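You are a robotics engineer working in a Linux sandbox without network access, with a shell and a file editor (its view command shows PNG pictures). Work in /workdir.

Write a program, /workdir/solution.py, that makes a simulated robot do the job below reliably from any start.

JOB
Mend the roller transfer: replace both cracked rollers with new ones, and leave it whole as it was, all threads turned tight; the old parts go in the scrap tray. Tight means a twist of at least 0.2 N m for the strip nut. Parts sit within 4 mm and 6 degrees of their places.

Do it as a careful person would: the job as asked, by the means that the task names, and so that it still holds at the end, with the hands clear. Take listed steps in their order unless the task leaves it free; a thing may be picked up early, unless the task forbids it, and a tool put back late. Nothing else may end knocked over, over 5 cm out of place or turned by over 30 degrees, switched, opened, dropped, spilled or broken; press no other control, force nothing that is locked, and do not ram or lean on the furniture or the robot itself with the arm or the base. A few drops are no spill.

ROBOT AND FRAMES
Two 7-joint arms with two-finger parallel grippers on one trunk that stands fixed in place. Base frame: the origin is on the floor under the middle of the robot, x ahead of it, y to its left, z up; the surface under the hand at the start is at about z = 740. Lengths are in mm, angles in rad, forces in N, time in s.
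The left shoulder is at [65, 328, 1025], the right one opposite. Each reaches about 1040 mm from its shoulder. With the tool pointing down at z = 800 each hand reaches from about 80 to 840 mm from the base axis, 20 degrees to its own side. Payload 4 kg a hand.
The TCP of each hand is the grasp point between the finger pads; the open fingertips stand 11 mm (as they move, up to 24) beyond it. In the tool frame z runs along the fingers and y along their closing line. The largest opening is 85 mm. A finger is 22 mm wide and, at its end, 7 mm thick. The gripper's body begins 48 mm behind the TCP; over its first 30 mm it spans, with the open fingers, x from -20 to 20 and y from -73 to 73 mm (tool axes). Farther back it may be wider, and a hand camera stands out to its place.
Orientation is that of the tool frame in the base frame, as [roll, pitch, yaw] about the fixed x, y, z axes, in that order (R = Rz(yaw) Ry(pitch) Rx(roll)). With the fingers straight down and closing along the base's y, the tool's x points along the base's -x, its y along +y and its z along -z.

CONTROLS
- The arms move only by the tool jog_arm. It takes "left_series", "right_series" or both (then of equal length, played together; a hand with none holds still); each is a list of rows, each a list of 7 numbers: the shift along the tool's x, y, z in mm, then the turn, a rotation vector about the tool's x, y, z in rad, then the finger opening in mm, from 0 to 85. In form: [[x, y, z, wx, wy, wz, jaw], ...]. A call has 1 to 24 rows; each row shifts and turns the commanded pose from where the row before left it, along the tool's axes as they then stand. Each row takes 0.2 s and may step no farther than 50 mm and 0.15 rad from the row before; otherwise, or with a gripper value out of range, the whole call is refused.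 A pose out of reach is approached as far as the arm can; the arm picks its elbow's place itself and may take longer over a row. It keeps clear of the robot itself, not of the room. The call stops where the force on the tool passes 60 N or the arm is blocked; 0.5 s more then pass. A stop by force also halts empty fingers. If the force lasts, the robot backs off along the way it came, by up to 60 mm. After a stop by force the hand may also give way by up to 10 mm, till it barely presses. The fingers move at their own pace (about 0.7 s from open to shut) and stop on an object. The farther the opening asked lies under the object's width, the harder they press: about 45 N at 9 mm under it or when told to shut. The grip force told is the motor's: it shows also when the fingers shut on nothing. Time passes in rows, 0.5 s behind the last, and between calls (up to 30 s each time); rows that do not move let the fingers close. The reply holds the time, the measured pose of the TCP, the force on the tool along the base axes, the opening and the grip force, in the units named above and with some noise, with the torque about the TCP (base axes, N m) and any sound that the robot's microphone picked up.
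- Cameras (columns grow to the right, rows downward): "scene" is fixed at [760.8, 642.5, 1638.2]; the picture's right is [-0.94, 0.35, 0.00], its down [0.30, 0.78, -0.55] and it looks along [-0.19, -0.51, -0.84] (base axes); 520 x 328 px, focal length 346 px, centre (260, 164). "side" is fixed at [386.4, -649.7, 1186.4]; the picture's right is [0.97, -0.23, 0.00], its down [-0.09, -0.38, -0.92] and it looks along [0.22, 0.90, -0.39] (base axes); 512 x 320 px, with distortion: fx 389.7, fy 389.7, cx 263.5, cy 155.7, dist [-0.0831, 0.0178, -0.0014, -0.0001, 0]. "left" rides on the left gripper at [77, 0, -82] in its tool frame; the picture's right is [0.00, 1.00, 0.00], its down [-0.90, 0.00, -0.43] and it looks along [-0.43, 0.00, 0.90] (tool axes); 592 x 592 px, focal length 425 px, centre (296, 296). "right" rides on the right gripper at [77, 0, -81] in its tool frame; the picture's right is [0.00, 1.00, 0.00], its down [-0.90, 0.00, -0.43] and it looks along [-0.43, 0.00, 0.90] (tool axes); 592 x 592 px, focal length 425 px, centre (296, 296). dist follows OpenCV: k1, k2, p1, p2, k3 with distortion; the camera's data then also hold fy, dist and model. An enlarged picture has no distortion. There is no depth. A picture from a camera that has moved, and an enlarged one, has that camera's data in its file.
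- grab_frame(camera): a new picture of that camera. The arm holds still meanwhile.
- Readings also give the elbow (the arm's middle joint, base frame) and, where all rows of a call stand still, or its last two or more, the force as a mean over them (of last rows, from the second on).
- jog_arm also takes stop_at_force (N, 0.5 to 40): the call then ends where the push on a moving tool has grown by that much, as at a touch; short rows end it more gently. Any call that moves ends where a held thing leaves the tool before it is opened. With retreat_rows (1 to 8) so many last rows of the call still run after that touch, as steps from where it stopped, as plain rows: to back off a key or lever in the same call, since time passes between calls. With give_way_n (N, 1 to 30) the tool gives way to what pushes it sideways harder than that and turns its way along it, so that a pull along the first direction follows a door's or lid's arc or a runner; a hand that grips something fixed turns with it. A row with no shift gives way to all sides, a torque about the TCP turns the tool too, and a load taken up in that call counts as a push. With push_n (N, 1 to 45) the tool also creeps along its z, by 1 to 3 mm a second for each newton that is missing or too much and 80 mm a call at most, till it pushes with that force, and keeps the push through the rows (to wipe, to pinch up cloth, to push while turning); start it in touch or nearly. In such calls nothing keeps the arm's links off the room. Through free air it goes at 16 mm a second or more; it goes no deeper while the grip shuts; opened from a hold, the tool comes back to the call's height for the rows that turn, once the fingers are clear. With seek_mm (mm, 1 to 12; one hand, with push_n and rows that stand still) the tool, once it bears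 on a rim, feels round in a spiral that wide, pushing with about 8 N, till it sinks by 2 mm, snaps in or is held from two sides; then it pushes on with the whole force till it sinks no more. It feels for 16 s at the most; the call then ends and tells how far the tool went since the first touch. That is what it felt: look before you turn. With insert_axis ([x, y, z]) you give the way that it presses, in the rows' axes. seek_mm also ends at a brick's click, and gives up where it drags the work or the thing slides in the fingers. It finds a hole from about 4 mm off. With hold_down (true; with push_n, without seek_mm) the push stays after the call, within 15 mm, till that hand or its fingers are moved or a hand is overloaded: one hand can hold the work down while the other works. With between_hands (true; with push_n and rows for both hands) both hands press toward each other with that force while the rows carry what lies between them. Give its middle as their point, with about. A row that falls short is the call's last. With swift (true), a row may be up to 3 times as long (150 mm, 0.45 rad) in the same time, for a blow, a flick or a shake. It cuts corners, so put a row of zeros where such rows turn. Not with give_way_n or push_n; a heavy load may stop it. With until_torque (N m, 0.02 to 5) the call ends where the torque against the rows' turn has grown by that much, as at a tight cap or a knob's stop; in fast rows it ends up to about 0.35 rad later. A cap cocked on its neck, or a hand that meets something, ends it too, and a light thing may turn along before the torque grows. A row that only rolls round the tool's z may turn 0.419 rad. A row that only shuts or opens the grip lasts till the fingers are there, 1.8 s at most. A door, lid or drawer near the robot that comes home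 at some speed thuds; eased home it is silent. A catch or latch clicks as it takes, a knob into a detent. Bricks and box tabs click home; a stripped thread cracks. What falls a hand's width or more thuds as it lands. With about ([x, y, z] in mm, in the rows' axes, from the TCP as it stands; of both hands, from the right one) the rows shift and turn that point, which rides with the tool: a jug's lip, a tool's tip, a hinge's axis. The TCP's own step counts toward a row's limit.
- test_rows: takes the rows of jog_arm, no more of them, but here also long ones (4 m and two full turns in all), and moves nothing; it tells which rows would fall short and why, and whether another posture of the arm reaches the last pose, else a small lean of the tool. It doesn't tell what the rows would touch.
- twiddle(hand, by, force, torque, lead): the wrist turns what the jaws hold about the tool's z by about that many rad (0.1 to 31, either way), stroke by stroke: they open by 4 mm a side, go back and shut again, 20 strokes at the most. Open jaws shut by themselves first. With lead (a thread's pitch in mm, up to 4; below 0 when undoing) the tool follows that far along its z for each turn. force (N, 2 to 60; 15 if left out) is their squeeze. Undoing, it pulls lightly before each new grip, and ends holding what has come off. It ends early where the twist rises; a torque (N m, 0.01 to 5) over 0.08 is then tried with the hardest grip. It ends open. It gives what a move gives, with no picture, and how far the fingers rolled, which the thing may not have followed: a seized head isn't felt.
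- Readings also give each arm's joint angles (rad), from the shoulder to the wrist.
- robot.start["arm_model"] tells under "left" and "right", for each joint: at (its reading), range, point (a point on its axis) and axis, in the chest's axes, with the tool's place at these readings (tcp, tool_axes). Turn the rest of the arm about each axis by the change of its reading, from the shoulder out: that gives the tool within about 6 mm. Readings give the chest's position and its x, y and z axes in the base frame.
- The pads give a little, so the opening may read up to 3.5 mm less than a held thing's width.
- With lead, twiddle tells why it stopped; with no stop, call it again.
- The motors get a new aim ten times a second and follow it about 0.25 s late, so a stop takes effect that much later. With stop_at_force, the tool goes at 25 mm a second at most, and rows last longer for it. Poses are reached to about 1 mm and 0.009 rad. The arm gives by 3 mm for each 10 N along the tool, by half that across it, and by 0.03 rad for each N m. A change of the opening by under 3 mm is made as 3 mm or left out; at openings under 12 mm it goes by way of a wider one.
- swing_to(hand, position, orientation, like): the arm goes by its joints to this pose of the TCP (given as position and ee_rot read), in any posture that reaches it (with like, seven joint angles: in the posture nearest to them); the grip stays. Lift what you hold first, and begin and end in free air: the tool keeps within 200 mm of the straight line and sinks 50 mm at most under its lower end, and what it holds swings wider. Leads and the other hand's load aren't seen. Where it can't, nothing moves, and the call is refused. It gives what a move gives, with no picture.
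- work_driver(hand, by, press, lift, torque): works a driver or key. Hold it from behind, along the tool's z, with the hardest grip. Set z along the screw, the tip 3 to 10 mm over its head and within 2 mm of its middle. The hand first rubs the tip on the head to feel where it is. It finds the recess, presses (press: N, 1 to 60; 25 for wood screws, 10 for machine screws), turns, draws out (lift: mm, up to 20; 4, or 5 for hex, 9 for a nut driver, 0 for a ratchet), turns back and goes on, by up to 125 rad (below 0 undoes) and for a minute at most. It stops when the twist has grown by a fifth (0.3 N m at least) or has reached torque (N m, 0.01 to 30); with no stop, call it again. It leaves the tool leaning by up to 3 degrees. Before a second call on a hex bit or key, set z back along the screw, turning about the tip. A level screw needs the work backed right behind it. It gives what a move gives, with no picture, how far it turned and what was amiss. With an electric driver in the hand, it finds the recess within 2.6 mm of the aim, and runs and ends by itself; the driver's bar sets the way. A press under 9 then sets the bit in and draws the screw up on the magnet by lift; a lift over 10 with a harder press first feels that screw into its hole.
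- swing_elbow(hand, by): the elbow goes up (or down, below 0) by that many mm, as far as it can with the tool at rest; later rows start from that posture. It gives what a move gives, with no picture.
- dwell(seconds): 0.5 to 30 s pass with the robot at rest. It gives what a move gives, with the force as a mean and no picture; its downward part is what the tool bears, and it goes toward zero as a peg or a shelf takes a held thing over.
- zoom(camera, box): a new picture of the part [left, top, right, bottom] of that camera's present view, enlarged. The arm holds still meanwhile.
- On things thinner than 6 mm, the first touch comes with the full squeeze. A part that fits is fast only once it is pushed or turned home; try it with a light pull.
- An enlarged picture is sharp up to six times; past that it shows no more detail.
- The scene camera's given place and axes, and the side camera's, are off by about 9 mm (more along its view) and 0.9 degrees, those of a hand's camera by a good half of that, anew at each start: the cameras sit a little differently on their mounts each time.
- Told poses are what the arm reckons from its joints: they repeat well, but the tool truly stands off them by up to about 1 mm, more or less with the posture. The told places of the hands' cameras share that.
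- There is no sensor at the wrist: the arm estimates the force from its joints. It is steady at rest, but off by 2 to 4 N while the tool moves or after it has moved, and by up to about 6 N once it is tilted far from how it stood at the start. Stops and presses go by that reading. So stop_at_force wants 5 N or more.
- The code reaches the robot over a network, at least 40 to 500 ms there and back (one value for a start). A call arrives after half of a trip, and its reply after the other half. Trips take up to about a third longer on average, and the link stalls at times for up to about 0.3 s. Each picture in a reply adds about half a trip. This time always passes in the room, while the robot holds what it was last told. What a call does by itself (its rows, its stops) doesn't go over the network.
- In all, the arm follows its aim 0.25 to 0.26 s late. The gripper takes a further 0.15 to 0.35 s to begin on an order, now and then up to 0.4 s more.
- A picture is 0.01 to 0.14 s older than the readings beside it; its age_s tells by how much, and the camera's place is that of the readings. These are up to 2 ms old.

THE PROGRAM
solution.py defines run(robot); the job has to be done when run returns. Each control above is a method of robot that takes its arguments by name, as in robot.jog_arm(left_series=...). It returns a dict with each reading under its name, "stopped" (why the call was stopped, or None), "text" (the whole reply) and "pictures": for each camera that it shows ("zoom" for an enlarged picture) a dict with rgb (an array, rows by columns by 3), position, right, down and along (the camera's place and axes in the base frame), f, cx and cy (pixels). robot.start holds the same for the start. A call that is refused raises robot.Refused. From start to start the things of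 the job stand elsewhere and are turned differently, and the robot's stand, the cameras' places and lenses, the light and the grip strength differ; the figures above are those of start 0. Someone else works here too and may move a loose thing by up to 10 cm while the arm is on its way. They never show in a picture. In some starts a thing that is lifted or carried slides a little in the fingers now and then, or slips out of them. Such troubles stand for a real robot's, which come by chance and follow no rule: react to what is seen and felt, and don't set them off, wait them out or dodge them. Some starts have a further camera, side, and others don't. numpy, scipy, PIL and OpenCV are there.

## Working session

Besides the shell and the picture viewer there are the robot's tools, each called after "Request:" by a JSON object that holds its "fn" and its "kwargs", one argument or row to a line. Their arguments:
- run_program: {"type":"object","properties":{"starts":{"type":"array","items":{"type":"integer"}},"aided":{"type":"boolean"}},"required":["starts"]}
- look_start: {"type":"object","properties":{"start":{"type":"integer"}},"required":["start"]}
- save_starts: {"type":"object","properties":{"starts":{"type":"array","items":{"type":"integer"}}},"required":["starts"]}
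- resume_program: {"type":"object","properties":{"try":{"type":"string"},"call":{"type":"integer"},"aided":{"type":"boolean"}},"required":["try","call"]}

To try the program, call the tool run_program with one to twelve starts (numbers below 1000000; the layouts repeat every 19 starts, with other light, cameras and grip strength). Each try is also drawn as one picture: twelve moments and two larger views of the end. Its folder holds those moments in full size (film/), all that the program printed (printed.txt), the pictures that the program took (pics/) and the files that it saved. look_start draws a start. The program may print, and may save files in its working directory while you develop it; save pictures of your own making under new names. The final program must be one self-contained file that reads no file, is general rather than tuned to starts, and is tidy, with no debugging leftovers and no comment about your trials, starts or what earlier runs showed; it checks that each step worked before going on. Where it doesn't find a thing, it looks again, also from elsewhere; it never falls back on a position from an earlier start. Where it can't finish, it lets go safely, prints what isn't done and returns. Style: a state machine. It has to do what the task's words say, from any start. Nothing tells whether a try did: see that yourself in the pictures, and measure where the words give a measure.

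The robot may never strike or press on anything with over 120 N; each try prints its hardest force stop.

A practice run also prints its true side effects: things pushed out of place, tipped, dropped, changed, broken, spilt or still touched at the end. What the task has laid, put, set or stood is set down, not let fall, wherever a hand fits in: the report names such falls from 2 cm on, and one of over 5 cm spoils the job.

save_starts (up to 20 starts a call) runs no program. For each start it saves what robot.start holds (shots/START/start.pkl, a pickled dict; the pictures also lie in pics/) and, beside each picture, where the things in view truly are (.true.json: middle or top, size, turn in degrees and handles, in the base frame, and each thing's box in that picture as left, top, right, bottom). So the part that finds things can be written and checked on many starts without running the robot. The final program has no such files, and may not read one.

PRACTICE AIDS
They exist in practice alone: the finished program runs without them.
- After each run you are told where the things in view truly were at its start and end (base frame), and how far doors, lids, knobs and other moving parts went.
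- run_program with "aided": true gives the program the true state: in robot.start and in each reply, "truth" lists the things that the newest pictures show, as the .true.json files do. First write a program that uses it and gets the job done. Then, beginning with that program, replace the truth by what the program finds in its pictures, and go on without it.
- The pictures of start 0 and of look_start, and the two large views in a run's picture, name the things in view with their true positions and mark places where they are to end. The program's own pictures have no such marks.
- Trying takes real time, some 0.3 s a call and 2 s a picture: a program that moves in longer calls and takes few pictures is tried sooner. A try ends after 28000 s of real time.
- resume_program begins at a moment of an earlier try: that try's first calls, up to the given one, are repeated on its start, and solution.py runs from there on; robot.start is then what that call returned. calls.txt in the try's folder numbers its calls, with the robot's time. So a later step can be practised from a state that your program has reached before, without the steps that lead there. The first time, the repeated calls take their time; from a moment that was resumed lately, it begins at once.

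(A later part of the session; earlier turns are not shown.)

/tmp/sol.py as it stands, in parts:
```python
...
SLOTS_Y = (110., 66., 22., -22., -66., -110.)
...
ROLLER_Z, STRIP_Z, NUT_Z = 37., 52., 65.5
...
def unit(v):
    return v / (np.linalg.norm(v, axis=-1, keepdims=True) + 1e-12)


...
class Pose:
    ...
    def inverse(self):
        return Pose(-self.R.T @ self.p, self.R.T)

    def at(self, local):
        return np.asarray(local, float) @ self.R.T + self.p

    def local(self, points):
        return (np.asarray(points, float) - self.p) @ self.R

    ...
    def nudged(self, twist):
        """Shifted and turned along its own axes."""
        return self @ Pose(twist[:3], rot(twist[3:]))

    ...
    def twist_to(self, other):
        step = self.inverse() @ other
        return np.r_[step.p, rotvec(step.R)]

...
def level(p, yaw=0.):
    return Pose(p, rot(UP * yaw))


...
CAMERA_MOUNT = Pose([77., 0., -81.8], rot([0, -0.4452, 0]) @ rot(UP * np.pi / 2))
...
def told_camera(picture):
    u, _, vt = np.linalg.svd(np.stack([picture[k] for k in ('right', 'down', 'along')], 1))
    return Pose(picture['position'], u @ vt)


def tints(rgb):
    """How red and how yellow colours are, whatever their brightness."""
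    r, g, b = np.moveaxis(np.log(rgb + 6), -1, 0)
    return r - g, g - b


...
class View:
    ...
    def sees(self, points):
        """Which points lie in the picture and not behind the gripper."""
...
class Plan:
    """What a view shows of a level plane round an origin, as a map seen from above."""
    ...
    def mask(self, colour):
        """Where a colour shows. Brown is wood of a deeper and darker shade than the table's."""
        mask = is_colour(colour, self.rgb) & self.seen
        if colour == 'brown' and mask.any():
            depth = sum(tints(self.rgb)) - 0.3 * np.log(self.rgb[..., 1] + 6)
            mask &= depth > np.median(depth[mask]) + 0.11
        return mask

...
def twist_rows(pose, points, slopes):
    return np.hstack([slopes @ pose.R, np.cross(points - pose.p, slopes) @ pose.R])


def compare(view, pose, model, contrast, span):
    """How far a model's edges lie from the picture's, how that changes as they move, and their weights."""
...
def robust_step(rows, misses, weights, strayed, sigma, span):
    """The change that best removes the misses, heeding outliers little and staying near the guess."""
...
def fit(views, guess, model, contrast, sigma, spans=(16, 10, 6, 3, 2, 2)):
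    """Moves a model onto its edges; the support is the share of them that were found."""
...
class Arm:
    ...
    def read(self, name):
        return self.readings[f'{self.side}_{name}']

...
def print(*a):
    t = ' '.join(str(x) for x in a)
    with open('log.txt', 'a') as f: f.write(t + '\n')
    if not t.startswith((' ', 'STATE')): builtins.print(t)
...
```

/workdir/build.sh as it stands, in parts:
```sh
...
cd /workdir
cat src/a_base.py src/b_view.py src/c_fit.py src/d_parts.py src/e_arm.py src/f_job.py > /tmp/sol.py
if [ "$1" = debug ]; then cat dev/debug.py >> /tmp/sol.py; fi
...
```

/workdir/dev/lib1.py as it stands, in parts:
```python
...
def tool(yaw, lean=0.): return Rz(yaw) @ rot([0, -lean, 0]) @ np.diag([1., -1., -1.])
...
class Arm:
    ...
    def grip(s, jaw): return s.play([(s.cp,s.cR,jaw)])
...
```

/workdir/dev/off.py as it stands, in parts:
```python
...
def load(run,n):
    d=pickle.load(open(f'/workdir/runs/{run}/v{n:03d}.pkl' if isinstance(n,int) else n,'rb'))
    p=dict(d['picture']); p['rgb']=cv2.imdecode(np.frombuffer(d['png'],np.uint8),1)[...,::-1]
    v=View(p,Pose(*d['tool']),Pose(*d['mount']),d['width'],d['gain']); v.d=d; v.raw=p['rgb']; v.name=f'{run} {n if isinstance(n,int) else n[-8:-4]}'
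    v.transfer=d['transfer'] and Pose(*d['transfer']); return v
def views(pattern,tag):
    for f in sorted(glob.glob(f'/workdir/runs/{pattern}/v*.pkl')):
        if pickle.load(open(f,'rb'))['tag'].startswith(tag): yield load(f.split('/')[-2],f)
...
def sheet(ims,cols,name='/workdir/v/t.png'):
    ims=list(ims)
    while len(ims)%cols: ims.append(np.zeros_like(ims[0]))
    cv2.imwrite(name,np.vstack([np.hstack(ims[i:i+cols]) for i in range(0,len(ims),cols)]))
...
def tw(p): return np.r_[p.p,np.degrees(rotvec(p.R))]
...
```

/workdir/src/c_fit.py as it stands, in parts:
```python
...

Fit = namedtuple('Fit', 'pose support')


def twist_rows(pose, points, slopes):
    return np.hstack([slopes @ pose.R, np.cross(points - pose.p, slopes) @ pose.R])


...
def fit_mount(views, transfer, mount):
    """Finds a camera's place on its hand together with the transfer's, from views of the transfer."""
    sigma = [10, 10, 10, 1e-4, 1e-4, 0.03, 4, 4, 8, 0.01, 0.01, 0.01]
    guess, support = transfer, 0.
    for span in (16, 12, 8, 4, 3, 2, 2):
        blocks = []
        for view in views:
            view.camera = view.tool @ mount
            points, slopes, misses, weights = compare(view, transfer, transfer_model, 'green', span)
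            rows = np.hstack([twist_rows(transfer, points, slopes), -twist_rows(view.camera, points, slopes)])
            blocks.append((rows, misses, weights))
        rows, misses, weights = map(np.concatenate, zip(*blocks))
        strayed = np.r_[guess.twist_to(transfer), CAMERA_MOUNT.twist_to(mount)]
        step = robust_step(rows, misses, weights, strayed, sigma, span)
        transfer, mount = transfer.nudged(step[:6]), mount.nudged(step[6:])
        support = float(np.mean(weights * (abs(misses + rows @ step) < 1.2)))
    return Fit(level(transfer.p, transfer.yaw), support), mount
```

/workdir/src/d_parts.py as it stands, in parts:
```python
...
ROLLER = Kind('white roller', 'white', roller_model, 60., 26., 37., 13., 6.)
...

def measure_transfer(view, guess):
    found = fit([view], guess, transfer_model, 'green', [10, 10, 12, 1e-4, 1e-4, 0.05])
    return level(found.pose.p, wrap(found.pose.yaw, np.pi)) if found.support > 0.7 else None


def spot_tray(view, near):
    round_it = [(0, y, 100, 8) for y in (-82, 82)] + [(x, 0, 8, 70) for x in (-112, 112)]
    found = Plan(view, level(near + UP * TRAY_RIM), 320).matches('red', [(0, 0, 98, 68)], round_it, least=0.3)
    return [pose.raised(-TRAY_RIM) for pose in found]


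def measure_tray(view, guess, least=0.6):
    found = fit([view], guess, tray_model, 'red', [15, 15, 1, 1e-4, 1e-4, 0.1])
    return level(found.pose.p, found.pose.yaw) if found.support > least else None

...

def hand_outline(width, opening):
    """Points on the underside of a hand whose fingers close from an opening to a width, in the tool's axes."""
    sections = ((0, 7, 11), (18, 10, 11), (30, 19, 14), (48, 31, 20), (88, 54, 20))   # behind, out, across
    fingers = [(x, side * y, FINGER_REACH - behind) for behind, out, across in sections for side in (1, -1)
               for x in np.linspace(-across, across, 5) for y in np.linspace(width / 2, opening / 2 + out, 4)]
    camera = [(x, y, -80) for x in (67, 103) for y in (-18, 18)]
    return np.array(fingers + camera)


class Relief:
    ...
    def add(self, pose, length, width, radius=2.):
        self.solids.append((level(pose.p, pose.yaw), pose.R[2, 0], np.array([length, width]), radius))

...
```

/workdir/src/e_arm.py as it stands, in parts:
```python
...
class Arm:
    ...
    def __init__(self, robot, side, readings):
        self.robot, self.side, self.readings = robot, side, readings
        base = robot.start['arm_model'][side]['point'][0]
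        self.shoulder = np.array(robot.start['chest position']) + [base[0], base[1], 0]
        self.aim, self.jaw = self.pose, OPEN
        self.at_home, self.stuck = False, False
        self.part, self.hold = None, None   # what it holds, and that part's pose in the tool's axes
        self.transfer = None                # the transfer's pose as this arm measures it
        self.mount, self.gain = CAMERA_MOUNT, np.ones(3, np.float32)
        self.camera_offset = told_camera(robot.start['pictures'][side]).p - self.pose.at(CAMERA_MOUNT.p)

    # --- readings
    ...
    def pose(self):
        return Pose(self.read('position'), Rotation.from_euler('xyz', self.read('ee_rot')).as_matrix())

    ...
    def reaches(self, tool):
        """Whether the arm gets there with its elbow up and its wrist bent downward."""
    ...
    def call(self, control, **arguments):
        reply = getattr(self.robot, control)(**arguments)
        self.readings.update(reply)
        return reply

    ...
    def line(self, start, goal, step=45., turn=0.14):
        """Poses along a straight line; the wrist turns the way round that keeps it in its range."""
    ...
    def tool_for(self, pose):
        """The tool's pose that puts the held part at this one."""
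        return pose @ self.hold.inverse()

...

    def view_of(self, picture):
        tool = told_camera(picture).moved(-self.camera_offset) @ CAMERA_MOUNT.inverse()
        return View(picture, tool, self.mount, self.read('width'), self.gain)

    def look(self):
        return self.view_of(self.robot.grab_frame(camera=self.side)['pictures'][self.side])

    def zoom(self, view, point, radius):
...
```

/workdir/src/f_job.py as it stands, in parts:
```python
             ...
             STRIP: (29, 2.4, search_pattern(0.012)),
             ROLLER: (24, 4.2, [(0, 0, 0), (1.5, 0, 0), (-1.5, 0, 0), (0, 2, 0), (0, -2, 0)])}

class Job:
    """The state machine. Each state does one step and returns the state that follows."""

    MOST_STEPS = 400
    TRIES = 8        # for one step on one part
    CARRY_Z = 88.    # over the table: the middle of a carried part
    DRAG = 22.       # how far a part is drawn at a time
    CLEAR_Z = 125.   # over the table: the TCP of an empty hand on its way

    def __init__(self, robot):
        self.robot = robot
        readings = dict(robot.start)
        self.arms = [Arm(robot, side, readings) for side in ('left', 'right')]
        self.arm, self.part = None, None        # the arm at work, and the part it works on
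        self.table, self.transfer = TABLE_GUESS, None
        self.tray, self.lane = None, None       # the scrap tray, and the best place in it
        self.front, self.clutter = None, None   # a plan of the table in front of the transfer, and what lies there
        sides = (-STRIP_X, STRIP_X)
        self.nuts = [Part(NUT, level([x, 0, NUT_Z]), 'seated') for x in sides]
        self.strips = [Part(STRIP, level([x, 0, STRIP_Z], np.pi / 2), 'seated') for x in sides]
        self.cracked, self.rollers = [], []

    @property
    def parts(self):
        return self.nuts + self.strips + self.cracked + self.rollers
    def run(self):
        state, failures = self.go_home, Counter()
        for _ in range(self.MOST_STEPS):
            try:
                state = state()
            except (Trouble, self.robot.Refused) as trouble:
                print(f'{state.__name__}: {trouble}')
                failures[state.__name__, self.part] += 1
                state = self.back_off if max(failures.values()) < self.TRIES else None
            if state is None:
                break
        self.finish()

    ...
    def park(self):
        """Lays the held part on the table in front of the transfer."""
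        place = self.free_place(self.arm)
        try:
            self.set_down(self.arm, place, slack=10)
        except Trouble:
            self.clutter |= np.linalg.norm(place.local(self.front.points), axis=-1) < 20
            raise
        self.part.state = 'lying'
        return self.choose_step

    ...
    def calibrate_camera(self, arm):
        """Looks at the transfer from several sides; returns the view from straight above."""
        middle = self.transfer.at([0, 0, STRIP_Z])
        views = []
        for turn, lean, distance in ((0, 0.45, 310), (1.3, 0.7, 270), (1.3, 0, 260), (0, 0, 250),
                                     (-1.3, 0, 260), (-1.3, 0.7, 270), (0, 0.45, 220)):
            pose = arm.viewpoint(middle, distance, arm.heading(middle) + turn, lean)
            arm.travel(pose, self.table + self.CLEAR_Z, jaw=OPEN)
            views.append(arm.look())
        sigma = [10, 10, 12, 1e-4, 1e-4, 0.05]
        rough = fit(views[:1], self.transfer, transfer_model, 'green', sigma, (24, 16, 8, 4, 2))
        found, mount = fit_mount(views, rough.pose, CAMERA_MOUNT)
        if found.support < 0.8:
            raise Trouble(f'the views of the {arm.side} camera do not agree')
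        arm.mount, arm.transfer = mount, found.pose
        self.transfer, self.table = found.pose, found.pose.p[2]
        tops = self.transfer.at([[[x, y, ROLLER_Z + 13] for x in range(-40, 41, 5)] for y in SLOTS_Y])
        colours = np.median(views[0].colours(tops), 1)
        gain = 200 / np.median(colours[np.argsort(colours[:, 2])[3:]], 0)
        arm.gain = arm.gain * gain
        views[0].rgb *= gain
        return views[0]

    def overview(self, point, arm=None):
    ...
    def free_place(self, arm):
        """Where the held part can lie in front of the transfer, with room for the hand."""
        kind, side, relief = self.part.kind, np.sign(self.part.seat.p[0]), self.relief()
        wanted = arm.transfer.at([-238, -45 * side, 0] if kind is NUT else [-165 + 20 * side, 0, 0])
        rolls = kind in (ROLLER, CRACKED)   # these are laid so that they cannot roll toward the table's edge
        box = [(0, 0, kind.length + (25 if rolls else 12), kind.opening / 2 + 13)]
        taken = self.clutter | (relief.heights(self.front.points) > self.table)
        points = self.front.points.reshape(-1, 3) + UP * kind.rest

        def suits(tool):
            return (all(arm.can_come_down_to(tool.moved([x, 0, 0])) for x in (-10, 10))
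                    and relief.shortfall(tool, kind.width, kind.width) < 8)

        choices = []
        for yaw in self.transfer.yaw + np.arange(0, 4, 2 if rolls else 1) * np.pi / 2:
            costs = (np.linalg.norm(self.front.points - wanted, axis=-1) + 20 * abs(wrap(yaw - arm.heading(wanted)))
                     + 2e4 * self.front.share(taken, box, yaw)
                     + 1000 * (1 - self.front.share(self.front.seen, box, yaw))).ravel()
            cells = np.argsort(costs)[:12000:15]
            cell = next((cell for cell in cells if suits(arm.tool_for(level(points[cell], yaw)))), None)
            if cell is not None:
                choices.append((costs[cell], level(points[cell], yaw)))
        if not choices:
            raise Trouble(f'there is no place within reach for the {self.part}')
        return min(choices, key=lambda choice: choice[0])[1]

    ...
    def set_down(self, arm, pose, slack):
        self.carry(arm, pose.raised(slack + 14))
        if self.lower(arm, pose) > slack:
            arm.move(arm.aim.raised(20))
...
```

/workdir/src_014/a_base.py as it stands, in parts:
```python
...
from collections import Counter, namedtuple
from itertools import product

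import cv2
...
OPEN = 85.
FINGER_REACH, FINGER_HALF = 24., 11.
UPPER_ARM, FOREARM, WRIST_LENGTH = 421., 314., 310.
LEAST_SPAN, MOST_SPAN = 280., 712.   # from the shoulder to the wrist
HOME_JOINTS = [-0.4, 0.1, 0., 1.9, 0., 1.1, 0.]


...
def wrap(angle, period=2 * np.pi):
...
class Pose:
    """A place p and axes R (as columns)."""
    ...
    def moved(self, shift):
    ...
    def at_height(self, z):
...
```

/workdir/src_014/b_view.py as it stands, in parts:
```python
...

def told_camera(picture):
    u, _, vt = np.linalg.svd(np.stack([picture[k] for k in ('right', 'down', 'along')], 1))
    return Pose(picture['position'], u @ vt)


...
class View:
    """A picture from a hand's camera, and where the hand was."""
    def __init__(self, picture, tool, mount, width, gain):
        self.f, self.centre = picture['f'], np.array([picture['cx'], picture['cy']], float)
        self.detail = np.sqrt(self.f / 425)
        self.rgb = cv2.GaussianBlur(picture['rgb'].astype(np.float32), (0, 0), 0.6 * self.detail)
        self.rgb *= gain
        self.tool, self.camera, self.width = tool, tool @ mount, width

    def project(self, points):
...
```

```bash
cd /workdir && cat > /tmp/a.py <<'EOF'
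exec(open('/workdir/dev/off.py').read())
def fm(views, transfer, mount, spans, fs):
    sigma = [10, 10, 10, 1e-4, 1e-4, 0.03, 4, 4, 8, 0.01, 0.01, 0.01, fs]
    guess=transfer; k=0.
    f0=views[0].d['picture']['f']
    for span in spans:
        blocks=[]
        for view in views:
            view.camera = view.tool @ mount; view.f=f0*(1+k)
            points, slopes, misses, weights = compare(view, transfer, transfer_model, 'green', span)
            loc=view.camera.local(points)
            dk=((loc*[1,1,0])@view.camera.R.T*slopes).sum(1)
            rows = np.hstack([twist_rows(transfer, points, slopes), -twist_rows(view.camera, points, slopes), dk[:,None]])
            blocks.append((rows, misses, weights))
        rows, misses, weights = map(np.concatenate, zip(*blocks))
        strayed = np.r_[guess.twist_to(transfer), CAMERA_MOUNT.twist_to(mount),k]
        step = robust_step(rows, misses, weights, strayed, sigma, span)
        transfer, mount = transfer.nudged(step[:6]), mount.nudged(step[6:12]); k+=step[12]
        res=misses+rows@step
    ok=abs(res)<1.2
    return tw(transfer)[[0,1,2,5]], CAMERA_MOUNT.twist_to(mount)*[1,1,1,57.3,57.3,57.3], round(k,4), round(float(np.sqrt(np.mean(res[ok]**2))),3)
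for s in range(19,31):
  allv=list(views(f'016_start{s}','cal'))
  for side in ('left','right'):
    vs=[v for v in allv if v.d['side']==side][:7]
    T=[v.transfer for v in views(f'016_start{s}','overview') if v.transfer][0]
    rough=fit(vs[:1], T, transfer_model,'green',[10, 10, 12, 1e-4, 1e-4, 0.05],(24,16,8,4,2))
    print(s,side[0],vs[0].d['picture']['f'],*fm(vs,rough.pose,CAMERA_MOUNT,(16,12,8,4,3,2,2),1e-6))
    print('          ',*fm(vs,rough.pose,CAMERA_MOUNT,(16,12,8,4,3,2,2),0.05))
EOF
python3 /tmp/a.py
```

```text
19 l 424.8 [619.67 151.41 740.4    0.19] [-2.31  1.53 14.3   0.09 -0.37  0.04] -0.0 0.455
           [619.68 151.4  740.43   0.21] [-2.36  1.45 14.97  0.08 -0.36  0.02] -0.003 0.45
19 r 424.8 [619.12 151.36 740.05   0.09] [-3.5   1.01 13.46  0.12 -0.2   0.04] -0.0 0.223
           [619.12 151.36 740.06   0.09] [-3.5   1.   13.52  0.12 -0.2   0.04] -0.0003 0.222
20 l 424.8 [619.4  -48.41 739.8    0.27] [-2.94  2.41 -4.79  0.22  0.23 -0.18] -0.0 0.434
           [619.42 -48.4  739.87   0.27] [-3.07  2.26 -3.89  0.19  0.25 -0.18] -0.0041 0.431
20 r 424.8 [619.91 -50.05 740.37   1.1 ] [ 7.21 -0.5  -4.28  0.28  0.65 -1.2 ] -0.0 0.49
           [619.91 -50.02 740.39   1.14] [ 7.24 -0.52 -3.82  0.28  0.66 -1.24] -0.002 0.49
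21 l 424.8 [569.98  48.84 740.25   0.46] [ 6.68 -0.97 -3.94 -0.08  0.39 -0.15] -0.0 0.415
           [569.98  48.86 740.29   0.46] [ 6.61 -1.04 -3.22 -0.1   0.4  -0.15] -0.0032 0.406
21 r 424.8 [568.94  49.52 742.82   0.4 ] [ -0.93   0.8  -16.07  -0.04  -0.35  -0.11] -0.0 0.388
           [568.94  49.53 742.86   0.41] [ -0.9    0.77 -15.63  -0.05  -0.35  -0.12] -0.002 0.384
22 l 424.8 [670.18   0.01 740.07  -0.02] [-6.81  1.62 -4.54  0.24  0.08 -0.21] -0.0 0.331
           [670.23   0.05 740.07   0.03] [-6.96  1.54 -3.28  0.23  0.12 -0.26] -0.0054 0.329
22 r 424.8 [669.57   0.08 739.55  -0.09] [ 3.29  3.63 -1.11  0.34  0.35 -0.15] 0.0 0.329
           [669.57   0.06 739.52  -0.09] [ 3.25  3.68 -1.52  0.35  0.35 -0.15] 0.0018 0.328
23 l 424.8 [569.98  50.05 740.28   0.02] [-5.19  3.73  5.67 -0.42 -0.22 -0.3 ] 0.0 0.252
           [569.98  50.04 740.26   0.02] [-5.19  3.75  5.4  -0.41 -0.21 -0.29] 0.0012 0.253
23 r 424.8 [569.71  49.81 740.01  -0.05] [-4.42  1.81 -5.43 -0.07  0.17 -0.05] -0.0 0.441
           [569.72  49.82 740.08   0.  ] [-4.21  1.66 -4.18 -0.1   0.14 -0.1 ] -0.0055 0.432
24 l 424.8 [620.06  -0.29 740.79   0.41] [-2.4   2.45 -8.9   0.26  0.16 -0.62] -0.0 0.438
           [620.08  -0.37 740.92   0.36] [-2.63  2.18 -7.28  0.2   0.2  -0.57] -0.0073 0.421
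24 r 424.8 [619.72  -0.23 739.94  -0.18] [-1.11  0.66  1.86 -0.41 -0.05 -0.23] -0.0 0.444
           [619.73  -0.25 739.97  -0.19] [-1.07  0.51  2.78 -0.44 -0.06 -0.22] -0.0039 0.439
25 l 424.8 [569.76 -49.68 740.    -0.25] [-5.21  2.48 -8.14 -0.41 -0.4   0.46] 0.0 0.278
           [569.76 -49.68 739.97  -0.26] [-5.23  2.5  -8.5  -0.41 -0.4   0.47] 0.0015 0.278
25 r 424.8 [569.72 -48.85 739.95  -0.49] [ 2.96  1.35  8.41 -0.24 -0.17  0.72] -0.0 0.367
           [569.72 -48.85 739.96  -0.49] [ 2.98  1.3   8.78 -0.25 -0.18  0.72] -0.0016 0.365
26 l 424.8 [619.7   99.75 740.13  -0.49] [ 0.98  6.42  6.35 -0.28 -0.53 -0.17] -0.0 0.322
           [619.71  99.75 740.15  -0.51] [ 0.96  6.4   6.67 -0.28 -0.53 -0.16] -0.0014 0.321
26 r 424.8 [619.67 100.38 740.59  -0.08] [-0.75 -0.36 -8.03  0.12 -0.59  0.08] 0.0 0.278
           [619.67 100.37 740.56  -0.09] [-0.76 -0.33 -8.27  0.13 -0.59  0.09] 0.0011 0.276
27 l 424.8 [569.93  51.29 739.94  -0.33] [-1.91 -2.69 -1.05 -0.56 -0.21  0.45] -0.0 0.341
           [569.93  51.29 739.95  -0.33] [-1.89 -2.7  -0.73 -0.56 -0.22  0.45] -0.0013 0.342
27 r 424.8 [570.02  50.13 739.85  -0.5 ] [-3.26  1.   -7.8  -0.33  0.02  0.07] 0.0 0.369
           [570.01  50.14 739.83  -0.5 ] [-3.29  1.04 -8.08 -0.32  0.02  0.07] 0.0012 0.371
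28 l 424.8 [570.77 150.48 739.85  -0.33] [-5.55 -3.09 -3.37 -0.51  0.29  0.74] 0.0 0.505
           [570.78 150.51 739.82  -0.43] [-5.36 -2.97 -2.97 -0.47  0.24  0.83] -0.0015 0.509
28 r 424.8 [570.57 150.07 740.     0.11] [-0.04 -0.92  6.51  0.05  0.24 -0.3 ] -0.0 0.353
           [570.56 150.08 740.04   0.12] [-0.02 -0.97  6.92  0.04  0.24 -0.3 ] -0.0019 0.344
29 l 424.8 [570.54   0.68 740.26   0.3 ] [-3.14 -0.55  0.99 -0.25 -0.38 -0.23] -0.0 0.309
           [570.54   0.71 740.37   0.35] [-3.21 -0.67  1.96 -0.28 -0.36 -0.27] -0.0044 0.301
29 r 424.8 [571.11  -0.63 739.99   0.4 ] [ 4.14  0.81 -8.77  0.14  0.   -0.64] -0.0 0.352
           [571.11  -0.63 739.99   0.4 ] [ 4.14  0.81 -8.71  0.14  0.   -0.64] -0.0002 0.353
30 l 424.8 [669.36 100.04 739.74   0.11] [-4.43  1.44 -8.14  0.13 -0.43  0.02] -0.0 0.437
           [669.39 100.06 739.79   0.02] [-4.5   1.38 -6.99  0.13 -0.43  0.1 ] -0.0051 0.43
30 r 424.8 [669.43 100.07 739.85   0.28] [-2.02 -3.1  -3.76 -0.59  0.57 -0.3 ] 0.0 0.3
           [669.43 100.07 739.76   0.27] [-2.01 -3.08 -4.21 -0.58  0.57 -0.29] 0.0023 0.295
```

```bash
cd /workdir && cat > /tmp/a.py <<'EOF'
exec(open('/workdir/dev/off.py').read())
import re,json
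for s in range(19,31):
    last={}; data={'l':[],'r':[]}
    for l in open(f'/workdir/runs/016_start{s}/log.txt'):
        m=re.match(r'\s+#\d+ t\d+ ([lr]) .* p(\[.*?\]) F',l)
        if m: last[m[1]]=np.array(json.loads(m[2]))
        m=re.match(r'\s+v(\d+) #\d+ ([lr]) ',l)
        if m and m[2] in last:
            d=pickle.load(open(f'/workdir/runs/016_start{s}/v{m[1]}.pkl','rb'))
            cam=told_camera(d['picture']); tool=cam@CAMERA_MOUNT.inverse()
            data[m[2]].append((tool.p-last[m[2]],tool.R,tool.p-d['tool'][0]))
    for side,rows in data.items():
        A=np.vstack([np.hstack([np.eye(3),R]) for d,R,o in rows]); b=np.concatenate([d for d,R,o in rows])
        x=np.linalg.lstsq(A,b,rcond=None)[0]
        print(s,side,len(rows),'base',x[:3],'tool',x[3:],'rms %.2f'%np.std(b-A@x),'used',rows[0][2])
EOF
python3 /tmp/a.py
```

```text
19 l 55 base [0.48 1.51 0.97] tool [-0.12 -0.01  0.86] rms 0.26 used [0.4  1.09 0.1 ]
19 r 23 base [ 0.09 -0.51  0.09] tool [-0.08 -0.07  0.2 ] rms 0.57 used [ 0.4  -0.69 -0.1 ]
20 l 14 base [-0.27 -1.25  0.28] tool [ 0.01 -0.11  0.22] rms 0.26 used [-0.26 -1.05  0.05]
20 r 67 base [-0.27  0.2   0.11] tool [-0.07  0.03  0.21] rms 0.36 used [ 0.06  0.09 -0.15]
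21 l 62 base [-0.93  0.68  0.34] tool [-0.04 -0.01  0.28] rms 0.28 used [-1.    1.09 -0.1 ]
21 r 28 base [ 0.61 -0.35  0.34] tool [-1.69 -0.09  3.43] rms 0.26 used [ 1.8   0.08 -3.2 ]
22 l 85 base [ 0.26 -1.01  0.39] tool [-0.11 -0.05  0.4 ] rms 0.22 used [ 0.3  -1.09  0.  ]
22 r 40 base [-0.24  0.4   0.3 ] tool [-0.04  0.03  0.35] rms 0.23 used [0.1  0.02 0.1 ]
23 l 52 base [-1.03 -0.65  0.15] tool [-0.09  0.17  0.21] rms 0.32 used [-0.9  -0.52  0.1 ]
23 r 23 base [0.27 0.02 0.32] tool [-0.22 -0.02  0.52] rms 0.34 used [ 0.3  0.5 -0.2]
24 l 16 base [-0.86 -0.51  0.23] tool [-0.09  0.06  0.28] rms 0.25 used [-0.6 -0.4 -0.1]
24 r 60 base [ 0.11  0.4  -0.13] tool [0.09 0.05 0.01] rms 0.31 used [ 0.2  0.5 -0.1]
25 l 16 base [ 1.41 -0.57  0.38] tool [-0.15 -0.2   0.27] rms 0.34 used [ 1.6  -0.39  0.3 ]
25 r 62 base [-0.42  0.01  0.24] tool [-0.07 -0.08  0.25] rms 0.26 used [-0.04 -0.05 -0.05]
26 l 71 base [-0.97  1.15  0.28] tool [ 0.05 -0.07  0.23] rms 0.32 used [-1.2  1.4  0. ]
26 r 24 base [ 0.7  -0.26  0.55] tool [-0.28  0.05  0.39] rms 0.34 used [ 0.76 -0.14  0.15]
27 l 57 base [0.18 1.26 0.36] tool [-0.07 -0.1   0.31] rms 0.23 used [0.4  1.01 0.4 ]
27 r 24 base [-0.   -0.05 -0.09] tool [ 0.14 -0.08  0.1 ] rms 0.26 used [ 0.2  -0.21 -0.2 ]
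28 l 54 base [-1.53  0.17  0.56] tool [-0.1  -0.1   0.41] rms 0.25 used [-1.36  0.18  0.43]
28 r 23 base [ 0.42  0.22 -0.4 ] tool [ 0.07 -0.01 -0.39] rms 0.43 used [ 0.3  -0.09 -0.1 ]
29 l 16 base [ 0.21 -1.03  0.15] tool [-0.05  0.04  0.24] rms 0.16 used [ 0.2  -1.34  0.1 ]
29 r 64 base [-0.12  0.37  0.12] tool [-0.07  0.03  0.23] rms 0.22 used [-0.24  0.39 -0.05]
30 l 57 base [0.33 1.35 0.55] tool [-0.03 -0.03  0.42] rms 0.25 used [0.66 1.46 0.05]
30 r 24 base [ 0.07 -0.55  0.73] tool [-0.33 -0.    0.73] rms 0.41 used [ 0.2  -0.39  0.2 ]
```

```bash
cd /workdir && cat > /tmp/a.py <<'EOF'
exec(open('/workdir/dev/off.py').read())
ims=[]
for run,n in (('016_start26',34),('016_start26',55)):
    v=load(run,n); T=v.transfer
    middle=T.at([-170,0,0]); front=Plan(v,level(middle,T.yaw),340)
    cl=front.seen&~front.mask('wood'); cl=cv2.morphologyEx(cl.astype(np.uint8),cv2.MORPH_OPEN,np.ones((3,3)))>0
    im=front.rgb.clip(0,255).astype(np.uint8)[::-1,::-1,::-1].copy()
    ims.append(cv2.resize(im,(682,682)))
    im[cl[::-1,::-1]]=(0,0,255)
    ims.append(cv2.resize(im,(682,682)))
sheet(ims,2)
EOF
python3 /tmp/a.py; grep -h "PLACE" runs/016_start*/log.txt | awk '{print $2,$3,$4}' | sort | uniq -c | sort -rn | head -40
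```

```text
      7 [-238. 46. 7.5]
      6 [-238. -44. 7.5]
      5 [-238. -46. 7.5]
      3 [-238. 44. 7.5]
      3 [-186. -0. 6.]
      3 [-184. 0. 6.]
      3 [-146. 0. 6.]
      2 [-280. 92. 13.]
      2 [-184. -0. 6.]
      2 [-146. -0. 6.]
      2 [-144. 0. 6.]
      1 [-334. -44. 7.5]
      1 [-290. -90. 7.5]
      1 [-282. -46. 7.5]
      1 [-278. -0. 13.]
      1 [-238. 40. 7.5]
      1 [-238. -88. 7.5]
      1 [-238. -42. 7.5]
      1 [-238. -132. 7.5]
      1 [-236. -50. 7.5]
      1 [-234. 42. 7.5]
      1 [-218. -176. 7.5]
      1 [-186. 2. 6.]
      1 [-186. 0. 6.]
      1 [-184. 2. 6.]
      1 [-184. -4. 6.]
      1 [-146. 2. 6.]
      1 [-144. 2. 6.]
      1 [-144. -4. 6.]
      1 [-144. -0. 6.]
      1 [-118. -6. 6.]
      1 [-114. 0. 6.]
```

View /workdir/v/t.png

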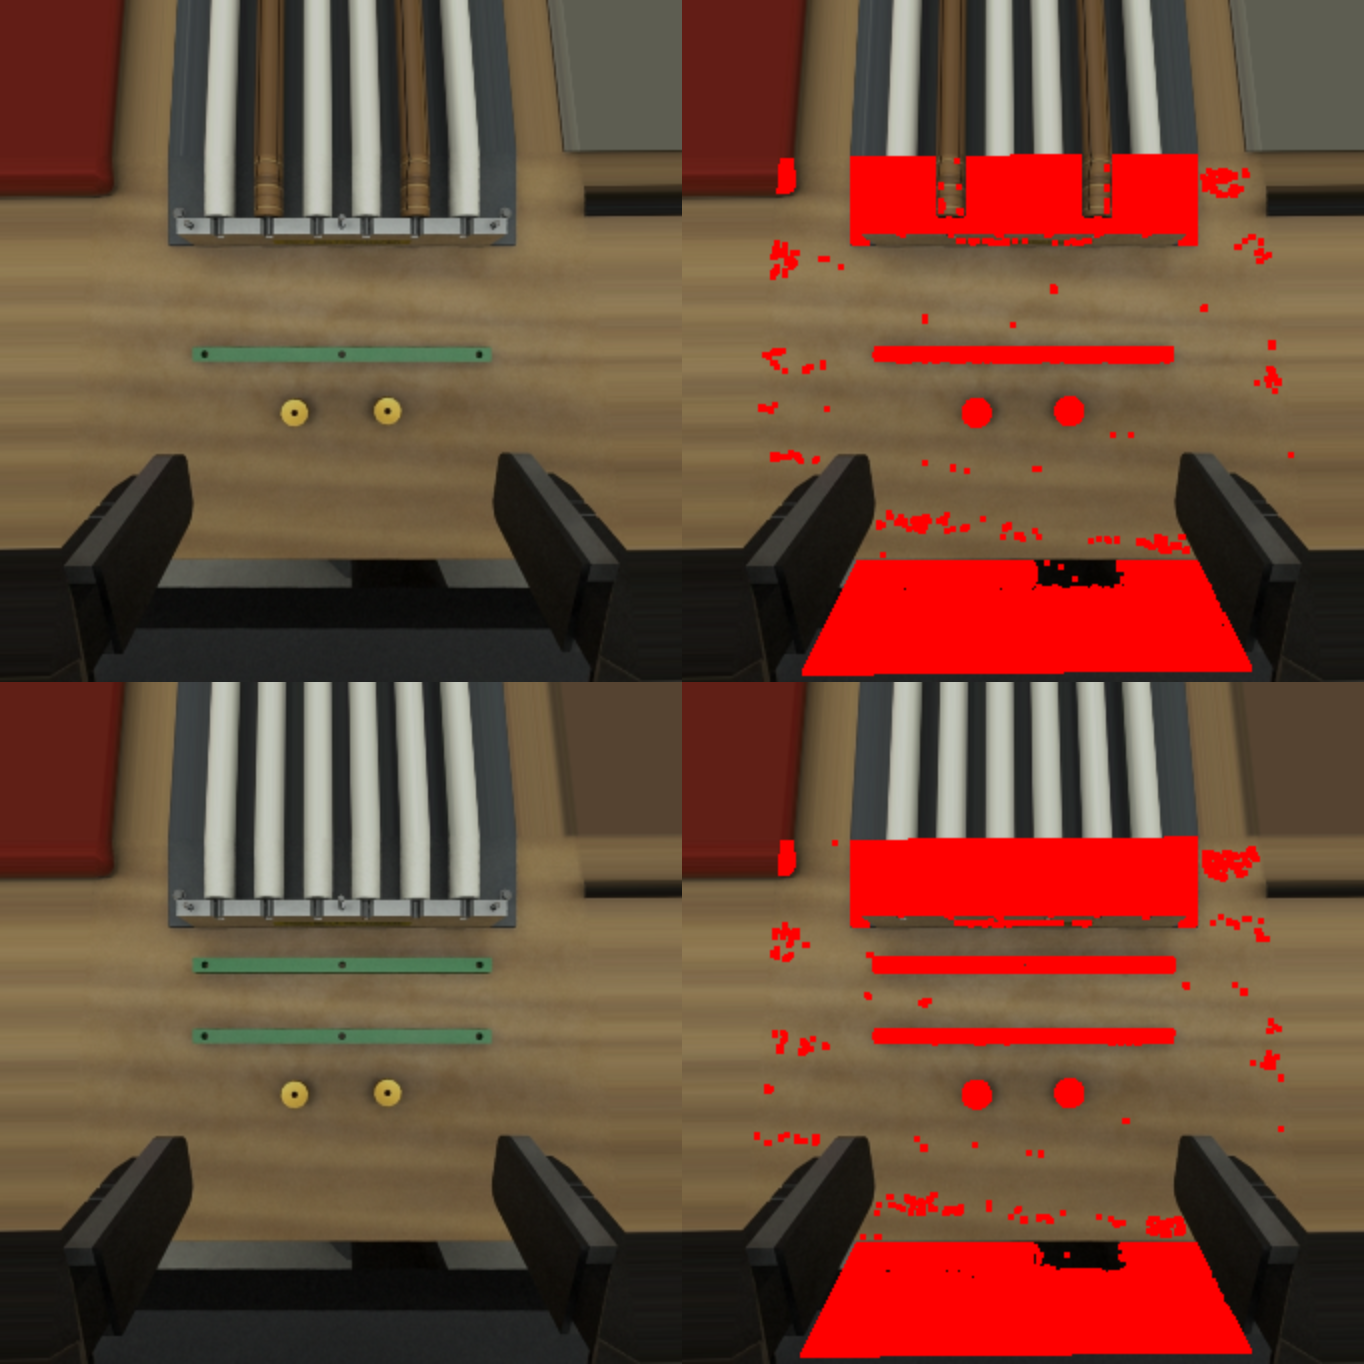

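```bash
cd /workdir && cat > /tmp/a.py <<'EOF'
exec(open('/workdir/dev/off.py').read())
import re
out=[]
for run in sorted(glob.glob('/workdir/runs/01[346]_start*')):
    run=os.path.basename(run); seen=set()
    log=open(f'/workdir/runs/{run}/log.txt').read()
    cal={m[1][0]:np.array(m[2].split(),float) for m in re.finditer(r'CAL (\w+) \[(.*?)\]',log)}
    mounts={m[1][0]:np.array(m[2].split(),float) for m in re.finditer(r'CAL (\w+) \[.*?\] \[(.*?)\]',log)}
    for m in re.finditer(r'v(\d+) #\d+ ([lr]) cal',log):
        if m[2] in seen or m[2] not in cal: continue
        seen.add(m[2]); v=load(run,int(m[1])); v.camera=v.tool@CAMERA_MOUNT.nudged(mounts[m[2]]/[1,1,1,57.3,57.3,57.3])
        v.rgb/=v.d['gain']
        T=level(cal[m[2]][:3],np.radians(cal[m[2]][5]))
        tops = T.at([[[x, y, ROLLER_Z + 13] for x in range(-40, 41, 5)] for y in SLOTS_Y])
        colours = np.median(v.colours(tops), 1)
        top=np.median(colours[np.argsort(colours[:, 2])[3:]], 0)
        ang=np.radians(np.arange(-60,61,5))
        pts=T.at([[x,y+13*np.sin(a),ROLLER_Z+13*np.cos(a)] for y in (110,22,-22,-110) for x in range(-45,46,5) for a in ang])
        facing=np.array([[0,np.sin(a),np.cos(a)] for y in (110,22,-22,-110) for x in range(-45,46,5) for a in ang])
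        ok=((unit(v.camera.p-pts)*facing).sum(1)>0.4)&v.sees(pts)
        c=v.colours(pts)[ok]; good=c[c.max(1)<244]
        flank=np.median(good,0) if len(good) else top
        tp=T.at([[x,y,0] for x in range(-160,-100,4) for y in range(-140,141,4)]); tp=tp[v.sees(tp)]
        tc=np.median(v.colours(tp),0)
        a=np.array(tints(tc*200/top)); b=np.array(tints(tc*200/top.mean()*flank.mean()/flank))
        out.append((*a,*b,top.max()))
        if top.max()>243: print(run,m[2],top.round(),len(good),len(c),flank.round(),'table',tc.round(),a,b)
out=np.array(out); print(len(out))
for name,sel in (('sat',out[:,4]>243),('unsat',out[:,4]<=243)):
    o=out[sel]; print(name,len(o),'mean',o.mean(0),'sd',o.std(0).round(3),'y-r old',(o[:,1]-o[:,0]).mean().round(3),(o[:,1]-o[:,0]).std().round(3),'new',(o[:,3]-o[:,2]).mean().round(3),(o[:,3]-o[:,2]).std().round(3))
EOF
python3 /tmp/a.py
```

```text
013_start17 r [255. 255. 255.] 774 1748 [210. 213. 209.] table [166. 140. 106.] [0.16 0.26] [0.17 0.24]
013_start17 l [239. 252. 246.] 1304 1762 [200. 211. 204.] table [146. 128.  96.] [0.18 0.25] [0.17 0.24]
014_start14 l [238. 244. 227.] 1555 1754 [208. 212. 193.] table [146. 123.  86.] [0.18 0.28] [0.18 0.26]
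014_start17 r [254. 254. 254.] 772 1748 [209. 212. 208.] table [166. 140. 106.] [0.16 0.26] [0.18 0.24]
014_start17 l [238. 251. 246.] 1294 1760 [200. 211. 204.] table [146. 128.  96.] [0.18 0.25] [0.18 0.24]
014_start6 r [236. 246. 243.] 1564 1748 [203. 213. 209.] table [135. 116.  88.] [0.18 0.25] [0.18 0.24]
014_start6 l [232. 248. 243.] 1386 1761 [195. 208. 201.] table [135. 120.  90.] [0.18 0.24] [0.18 0.23]
016_start19 l [254. 254. 254.] 401 1748 [223. 214. 193.] table [191. 154. 108.] [0.21 0.34] [0.17 0.24]
016_start19 r [246. 241. 227.] 1391 1710 [221. 214. 196.] table [159. 128.  89.] [0.19 0.29] [0.18 0.26]
016_start22 l [254. 250. 234.] 1278 1754 [211. 205. 189.] table [150. 120.  85.] [0.2  0.25] [0.18 0.24]
016_start24 r [255. 236. 206.] 1083 1748 [213. 190. 164.] table [159. 116.  77.] [0.22 0.26] [0.19 0.25]
016_start25 r [255. 255. 252.] 725 1748 [213. 207. 188.] table [172. 140.  97.] [0.2  0.34] [0.17 0.25]
016_start25 l [255. 255. 255.] 620 1748 [216. 214. 197.] table [180. 148. 106.] [0.18 0.31] [0.17 0.24]
016_start26 l [254. 254. 254.] 619 1748 [214. 216. 198.] table [174. 147. 104.] [0.16 0.33] [0.17 0.24]
016_start26 r [243. 242. 221.] 1563 1762 [218. 214. 191.] table [152. 124.  84.] [0.19 0.28] [0.18 0.26]
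016_start28 r [248. 241. 221.] 1410 1735 [216. 208. 189.] table [155. 123.  84.] [0.2  0.28] [0.19 0.26]
016_start29 l [234. 247. 242.] 1528 1748 [201. 212. 205.] table [143. 125.  94.] [0.18 0.25] [0.18 0.24]
016_start29 r [245. 248. 241.] 1475 1762 [212. 215. 205.] table [147. 123.  90.] [0.18 0.26] [0.18 0.25]
016_start30 l [237. 245. 235.] 1616 1748 [207. 213. 203.] table [133. 113.  83.] [0.18 0.24] [0.18 0.24]
72
sat 19 mean [  0.18   0.27   0.18   0.25 250.18] sd [0.01 0.03 0.   0.01 4.21] y-r old 0.09 0.031 new 0.068 0.009
unsat 53 mean [  0.19   0.26   0.19   0.25 212.76] sd [ 0.01  0.01  0.    0.01 15.79] y-r old 0.071 0.012 new 0.068 0.009
```

```bash
cd /workdir && cp -r src src_016 && python3 - <<'EOF'
import re
def sub(path, old, new):
    s=open(path).read(); assert s.count(old)==1,(path,old,s.count(old)); open(path,'w').write(s.replace(old,new))
E='src/e_arm.py'; F='src/f_job.py'; D='src/d_parts.py'
sub(E,"""        self.camera_offset = told_camera(robot.start['pictures'][side]).p - self.pose.at(CAMERA_MOUNT.p)
""","""        self.match_readings([(self.pose, robot.start['pictures'][side])])
""")
sub(E,"""        self.mount, self.gain = CAMERA_MOUNT, np.ones(3, np.float32)
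""","""        self.mount, self.gain = CAMERA_MOUNT, np.ones(3)
        self.offsets = None                 # from the told TCP to the one that the camera's told place gives
""")
sub(E,"""    def view_of(self, picture):
        tool = told_camera(picture).moved(-self.camera_offset) @ CAMERA_MOUNT.inverse()
        return View(picture, tool, self.mount, self.read('width'), self.gain)

    def look(self):
        return self.view_of(self.robot.grab_frame(camera=self.side)['pictures'][self.side])
""","""    def match_readings(self, shots):
        \"\"\"From pairs of pose and picture, finds an offset along the base's axes and one along the tool's.\"\"\"
        rows = np.vstack([np.hstack([np.eye(3), pose.R]) for pose, _ in shots])
        misses = np.hstack([told_tool(picture).p - pose.p for pose, picture in shots])
        self.offsets = np.linalg.lstsq(rows, misses, rcond=None)[0].reshape(2, 3)

    def view_of(self, picture):
        tool = told_tool(picture)
        tool = tool.moved(-self.offsets[0] - tool.R @ self.offsets[1])
        return View(picture, tool, self.mount, self.read('width'), self.gain)

    def picture(self):
        return self.robot.grab_frame(camera=self.side)['pictures'][self.side]

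    def look(self):
        return self.view_of(self.picture())
""")
sub('src/b_view.py',"""def told_camera(picture):
    u, _, vt = np.linalg.svd(np.stack([picture[k] for k in ('right', 'down', 'along')], 1))
    return Pose(picture['position'], u @ vt)
""","""def told_tool(picture):
    \"\"\"The tool's pose as the told place of its camera gives it.\"\"\"
    u, _, vt = np.linalg.svd(np.stack([picture[k] for k in ('right', 'down', 'along')], 1))
    return Pose(picture['position'], u @ vt) @ CAMERA_MOUNT.inverse()
""")
sub(F,"""        views = []
        for turn, lean, distance in""","""        shots = []
        for turn, lean, distance in""")
sub(F,"""            views.append(arm.look())
        sigma = [10, 10, 12, 1e-4, 1e-4, 0.05]
        rough = fit(views[:1], self.transfer, transfer_model, 'green', sigma, (24, 16, 8, 4, 2))
""","""            arm.call('dwell', seconds=0.5)
            shots.append((arm.pose, arm.picture()))
        arm.match_readings(shots)
        views = [arm.view_of(picture) for _, picture in shots]
        rough = fit(views[:1], self.transfer, transfer_model, 'green', TRANSFER_SIGMA, (24, 16, 8, 4, 2))
""")
sub(F,"""        tops = self.transfer.at([[[x, y, ROLLER_Z + 13] for x in range(-40, 41, 5)] for y in SLOTS_Y])
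        colours = np.median(views[0].colours(tops), 1)
        gain = 200 / np.median(colours[np.argsort(colours[:, 2])[3:]], 0)
        arm.gain = arm.gain * gain
        views[0].rgb *= gain
        return views[0]
""","""        arm.gain = white_balance(views[0], self.transfer)
        return arm.view_of(shots[0][1])
""")
sub(D,"""def measure_transfer(view, guess):
    found = fit([view], guess, transfer_model, 'green', [10, 10, 12, 1e-4, 1e-4, 0.05])
    return level(found.pose.p, wrap(found.pose.yaw, np.pi)) if found.support > 0.7 else None
""","""def measure_transfer(view, guess):
    found = fit([view], guess, transfer_model, 'green', TRANSFER_SIGMA)
    return level(found.pose.p, wrap(found.pose.yaw, np.pi)) if found.support > 0.7 else None


def white_balance(view, transfer):
    \"\"\"The gains that turn the white rollers light grey; glare on them is not heeded.\"\"\"
    back = [[x, 13 * np.sin(a), 13 * np.cos(a)] for x in range(-45, 46, 5) for a in np.linspace(-1, 1, 21)]
    rgb = view.colours(transfer.at([np.add(back, [0, y, ROLLER_Z]) for y in SLOTS_Y])) / view.gain
    white = rgb[np.argsort(np.median(rgb[..., 2], 1))[3:]].reshape(-1, 3)
    white = white[np.argsort(white.max(1))]
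    tint = np.median(white[:max((white.max(1) < 244).sum(), 50)], 0)
    return 200 / np.percentile(white.mean(1), 85) * tint.mean() / tint
""")
sub('src/b_view.py',"""        self.rgb *= gain
        self.tool, self.camera, self.width = tool, tool @ mount, width
""","""        self.rgb *= gain
        self.tool, self.camera, self.width, self.gain = tool, tool @ mount, width, gain
""")
sub('src/c_fit.py',"""Fit = namedtuple('Fit', 'pose support')
""","""Fit = namedtuple('Fit', 'pose support')

# A sigma says how far a fit may stray from its guess: along and about each of the thing's axes.
TRANSFER_SIGMA = [10, 10, 12, 1e-4, 1e-4, 0.05]
MOUNT_SIGMA = [4, 4, 8, 0.01, 0.01, 0.01]
""")
sub('src/c_fit.py',"""    sigma = [10, 10, 10, 1e-4, 1e-4, 0.03, 4, 4, 8, 0.01, 0.01, 0.01]
    guess""","""    guess""")
sub('src/c_fit.py',"""robust_step(rows, misses, weights, strayed, sigma, span)
        transfer""","""robust_step(rows, misses, weights, strayed, TRANSFER_SIGMA + MOUNT_SIGMA, span)
        transfer""")
sub(D,"""    sections = ((0, 7, 11), (18, 10, 11), (30, 19, 14), (48, 31, 20), (88, 54, 20))   # behind, out, across
    fingers = [(x, side * y, FINGER_REACH - behind) for behind, out, across in sections for side in (1, -1)
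               for x in np.linspace(-across, across, 5) for y in np.linspace(width / 2, opening / 2 + out, 4)]
    camera = [(x, y, -80) for x in (67, 103) for y in (-18, 18)]
    return np.array(fingers + camera)
""","""    fingers = [(x, side * y, FINGER_REACH - behind) for behind, out, across in FINGER_SECTIONS for side in (1, -1)
               for x in np.linspace(-across, across, 7) for y in np.linspace(width / 2, opening / 2 + out, 4)]
    camera = [(x, y, -80) for x in (67, 103) for y in (-18, 18)]
    return np.array(fingers + camera)
""")
sub(D,"""def hand_outline(width, opening):""","""@lru_cache
def hand_outline(width, opening):""")
sub('src/a_base.py',"""from itertools import product
""","""from functools import lru_cache
from itertools import product
""")
sub('src/a_base.py',"""FINGER_REACH, FINGER_HALF = 24., 11.
""","""FINGER_REACH, FINGER_HALF = 24., 11.
# Sections through a finger: how far behind its tip, how far out from its pad, and half how wide.
FINGER_SECTIONS = ((0, 7, 11), (18, 10, 11), (30, 19, 14), (39, 25, 17), (48, 31, 20),
                   (58, 37, 20), (68, 43, 20), (78, 49, 20), (88, 54, 20))
""")
sub(F,"""             ROLLER: (24, 4.2, [(0, 0, 0), (1.5, 0, 0), (-1.5, 0, 0), (0, 2, 0), (0, -2, 0)])}""",
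"""             ROLLER: (24, 4.2, [(x, 0, 0) for x in (0, 1.5, -1.5, 3, -3)] + [(0, 2, 0), (0, -2, 0)])}""")
sub(F,"""        self.cracked, self.rollers = [], []

""","""        self.cracked, self.rollers = [], []
        self.failures = Counter()               # by state and part

""")
sub(F,"""        state, failures = self.go_home, Counter()
""","""        state = self.go_home
""")
sub(F,"""                failures[state.__name__, self.part] += 1
                state = self.back_off if max(failures.values()) < self.TRIES else None
""","""                self.failures[state, self.part] += 1
                state = self.back_off if max(self.failures.values()) < self.TRIES else None
""")
sub(F,"""        \"\"\"Lays the held part on the table in front of the transfer.\"\"\"
        place = self.free_place(self.arm)
        try:
            self.set_down(self.arm, place, slack=10)
""","""        \"\"\"Lays the held part in front of the transfer. One that touches early everywhere hangs low in the grip.\"\"\"
        place = self.free_place(self.arm)
        try:
            self.set_down(self.arm, place, slack=10 + 10 * min(self.failures[self.park, self.part], 3))
""")
sub(F,"""                choices.append((costs[cell], level(points[cell], yaw)))
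""","""                place = level(points[cell], yaw)
                way = arm.line(arm.aim, arm.tool_for(place.at_height(self.table + self.CARRY_Z)))
                choices.append((costs[cell] + 30 * sum(not arm.reaches(tool) for tool in way), place))
""")
sub(F,"    TRIES = 8        # for one step on one part","    TRIES = 10       # for one step on one part")
EOF
sed -i 's/told_camera(d\[.picture.\])/XX/' dev/*.py; grep -n "told_camera\|camera_offset" -r src dev | head; ./build.sh debug
cat > /tmp/a.py <<'EOF'
exec(open('/workdir/dev/off.py').read())
import re
out=[]
for run in sorted(glob.glob('/workdir/runs/01[46]_start*')):
    run=os.path.basename(run); seen=set()
    log=open(f'/workdir/runs/{run}/log.txt').read()
    cal={m[1][0]:np.array(m[2].split(),float) for m in re.finditer(r'CAL (\w+) \[(.*?)\]',log)}
    mounts={m[1][0]:np.array(m[2].split(),float) for m in re.finditer(r'CAL (\w+) \[.*?\] \[(.*?)\]',log)}
    gains={m[1][0]:np.array(m[2].split(),float) for m in re.finditer(r'CAL (\w+) \[.*?\] \[.*?\] \[(.*?)\]',log)}
    for m in re.finditer(r'v(\d+) #\d+ ([lr]) cal',log):
        if m[2] in seen or m[2] not in cal: continue
        seen.add(m[2]); v=load(run,int(m[1])); v.camera=v.tool@CAMERA_MOUNT.nudged(mounts[m[2]]/[1,1,1,57.3,57.3,57.3])
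        T=level(cal[m[2]][:3],np.radians(cal[m[2]][5]))
        g=white_balance(v,T)
        tp=T.at([[x,y,0] for x in range(-160,-100,4) for y in range(-140,141,4)]); tp=tp[v.sees(tp)]
        tc=np.median(v.colours(tp),0)/v.gain*g
        out.append((*(g/gains[m[2]]),*tints(tc),tc[1]))
out=np.array(out); np.set_printoptions(precision=3); print(len(out),out.mean(0),out.std(0),out.min(0),out.max(0),sep='\n')
EOF
python3 /tmp/a.py
```

```text
1788 solution.py
48
[  1.001   1.007   1.024   0.184   0.252 100.622]
[0.016 0.013 0.015 0.007 0.01  5.323]
[ 0.94   0.967  0.995  0.168  0.234 91.775]
[  1.02    1.024   1.079   0.197   0.27  118.891]
```

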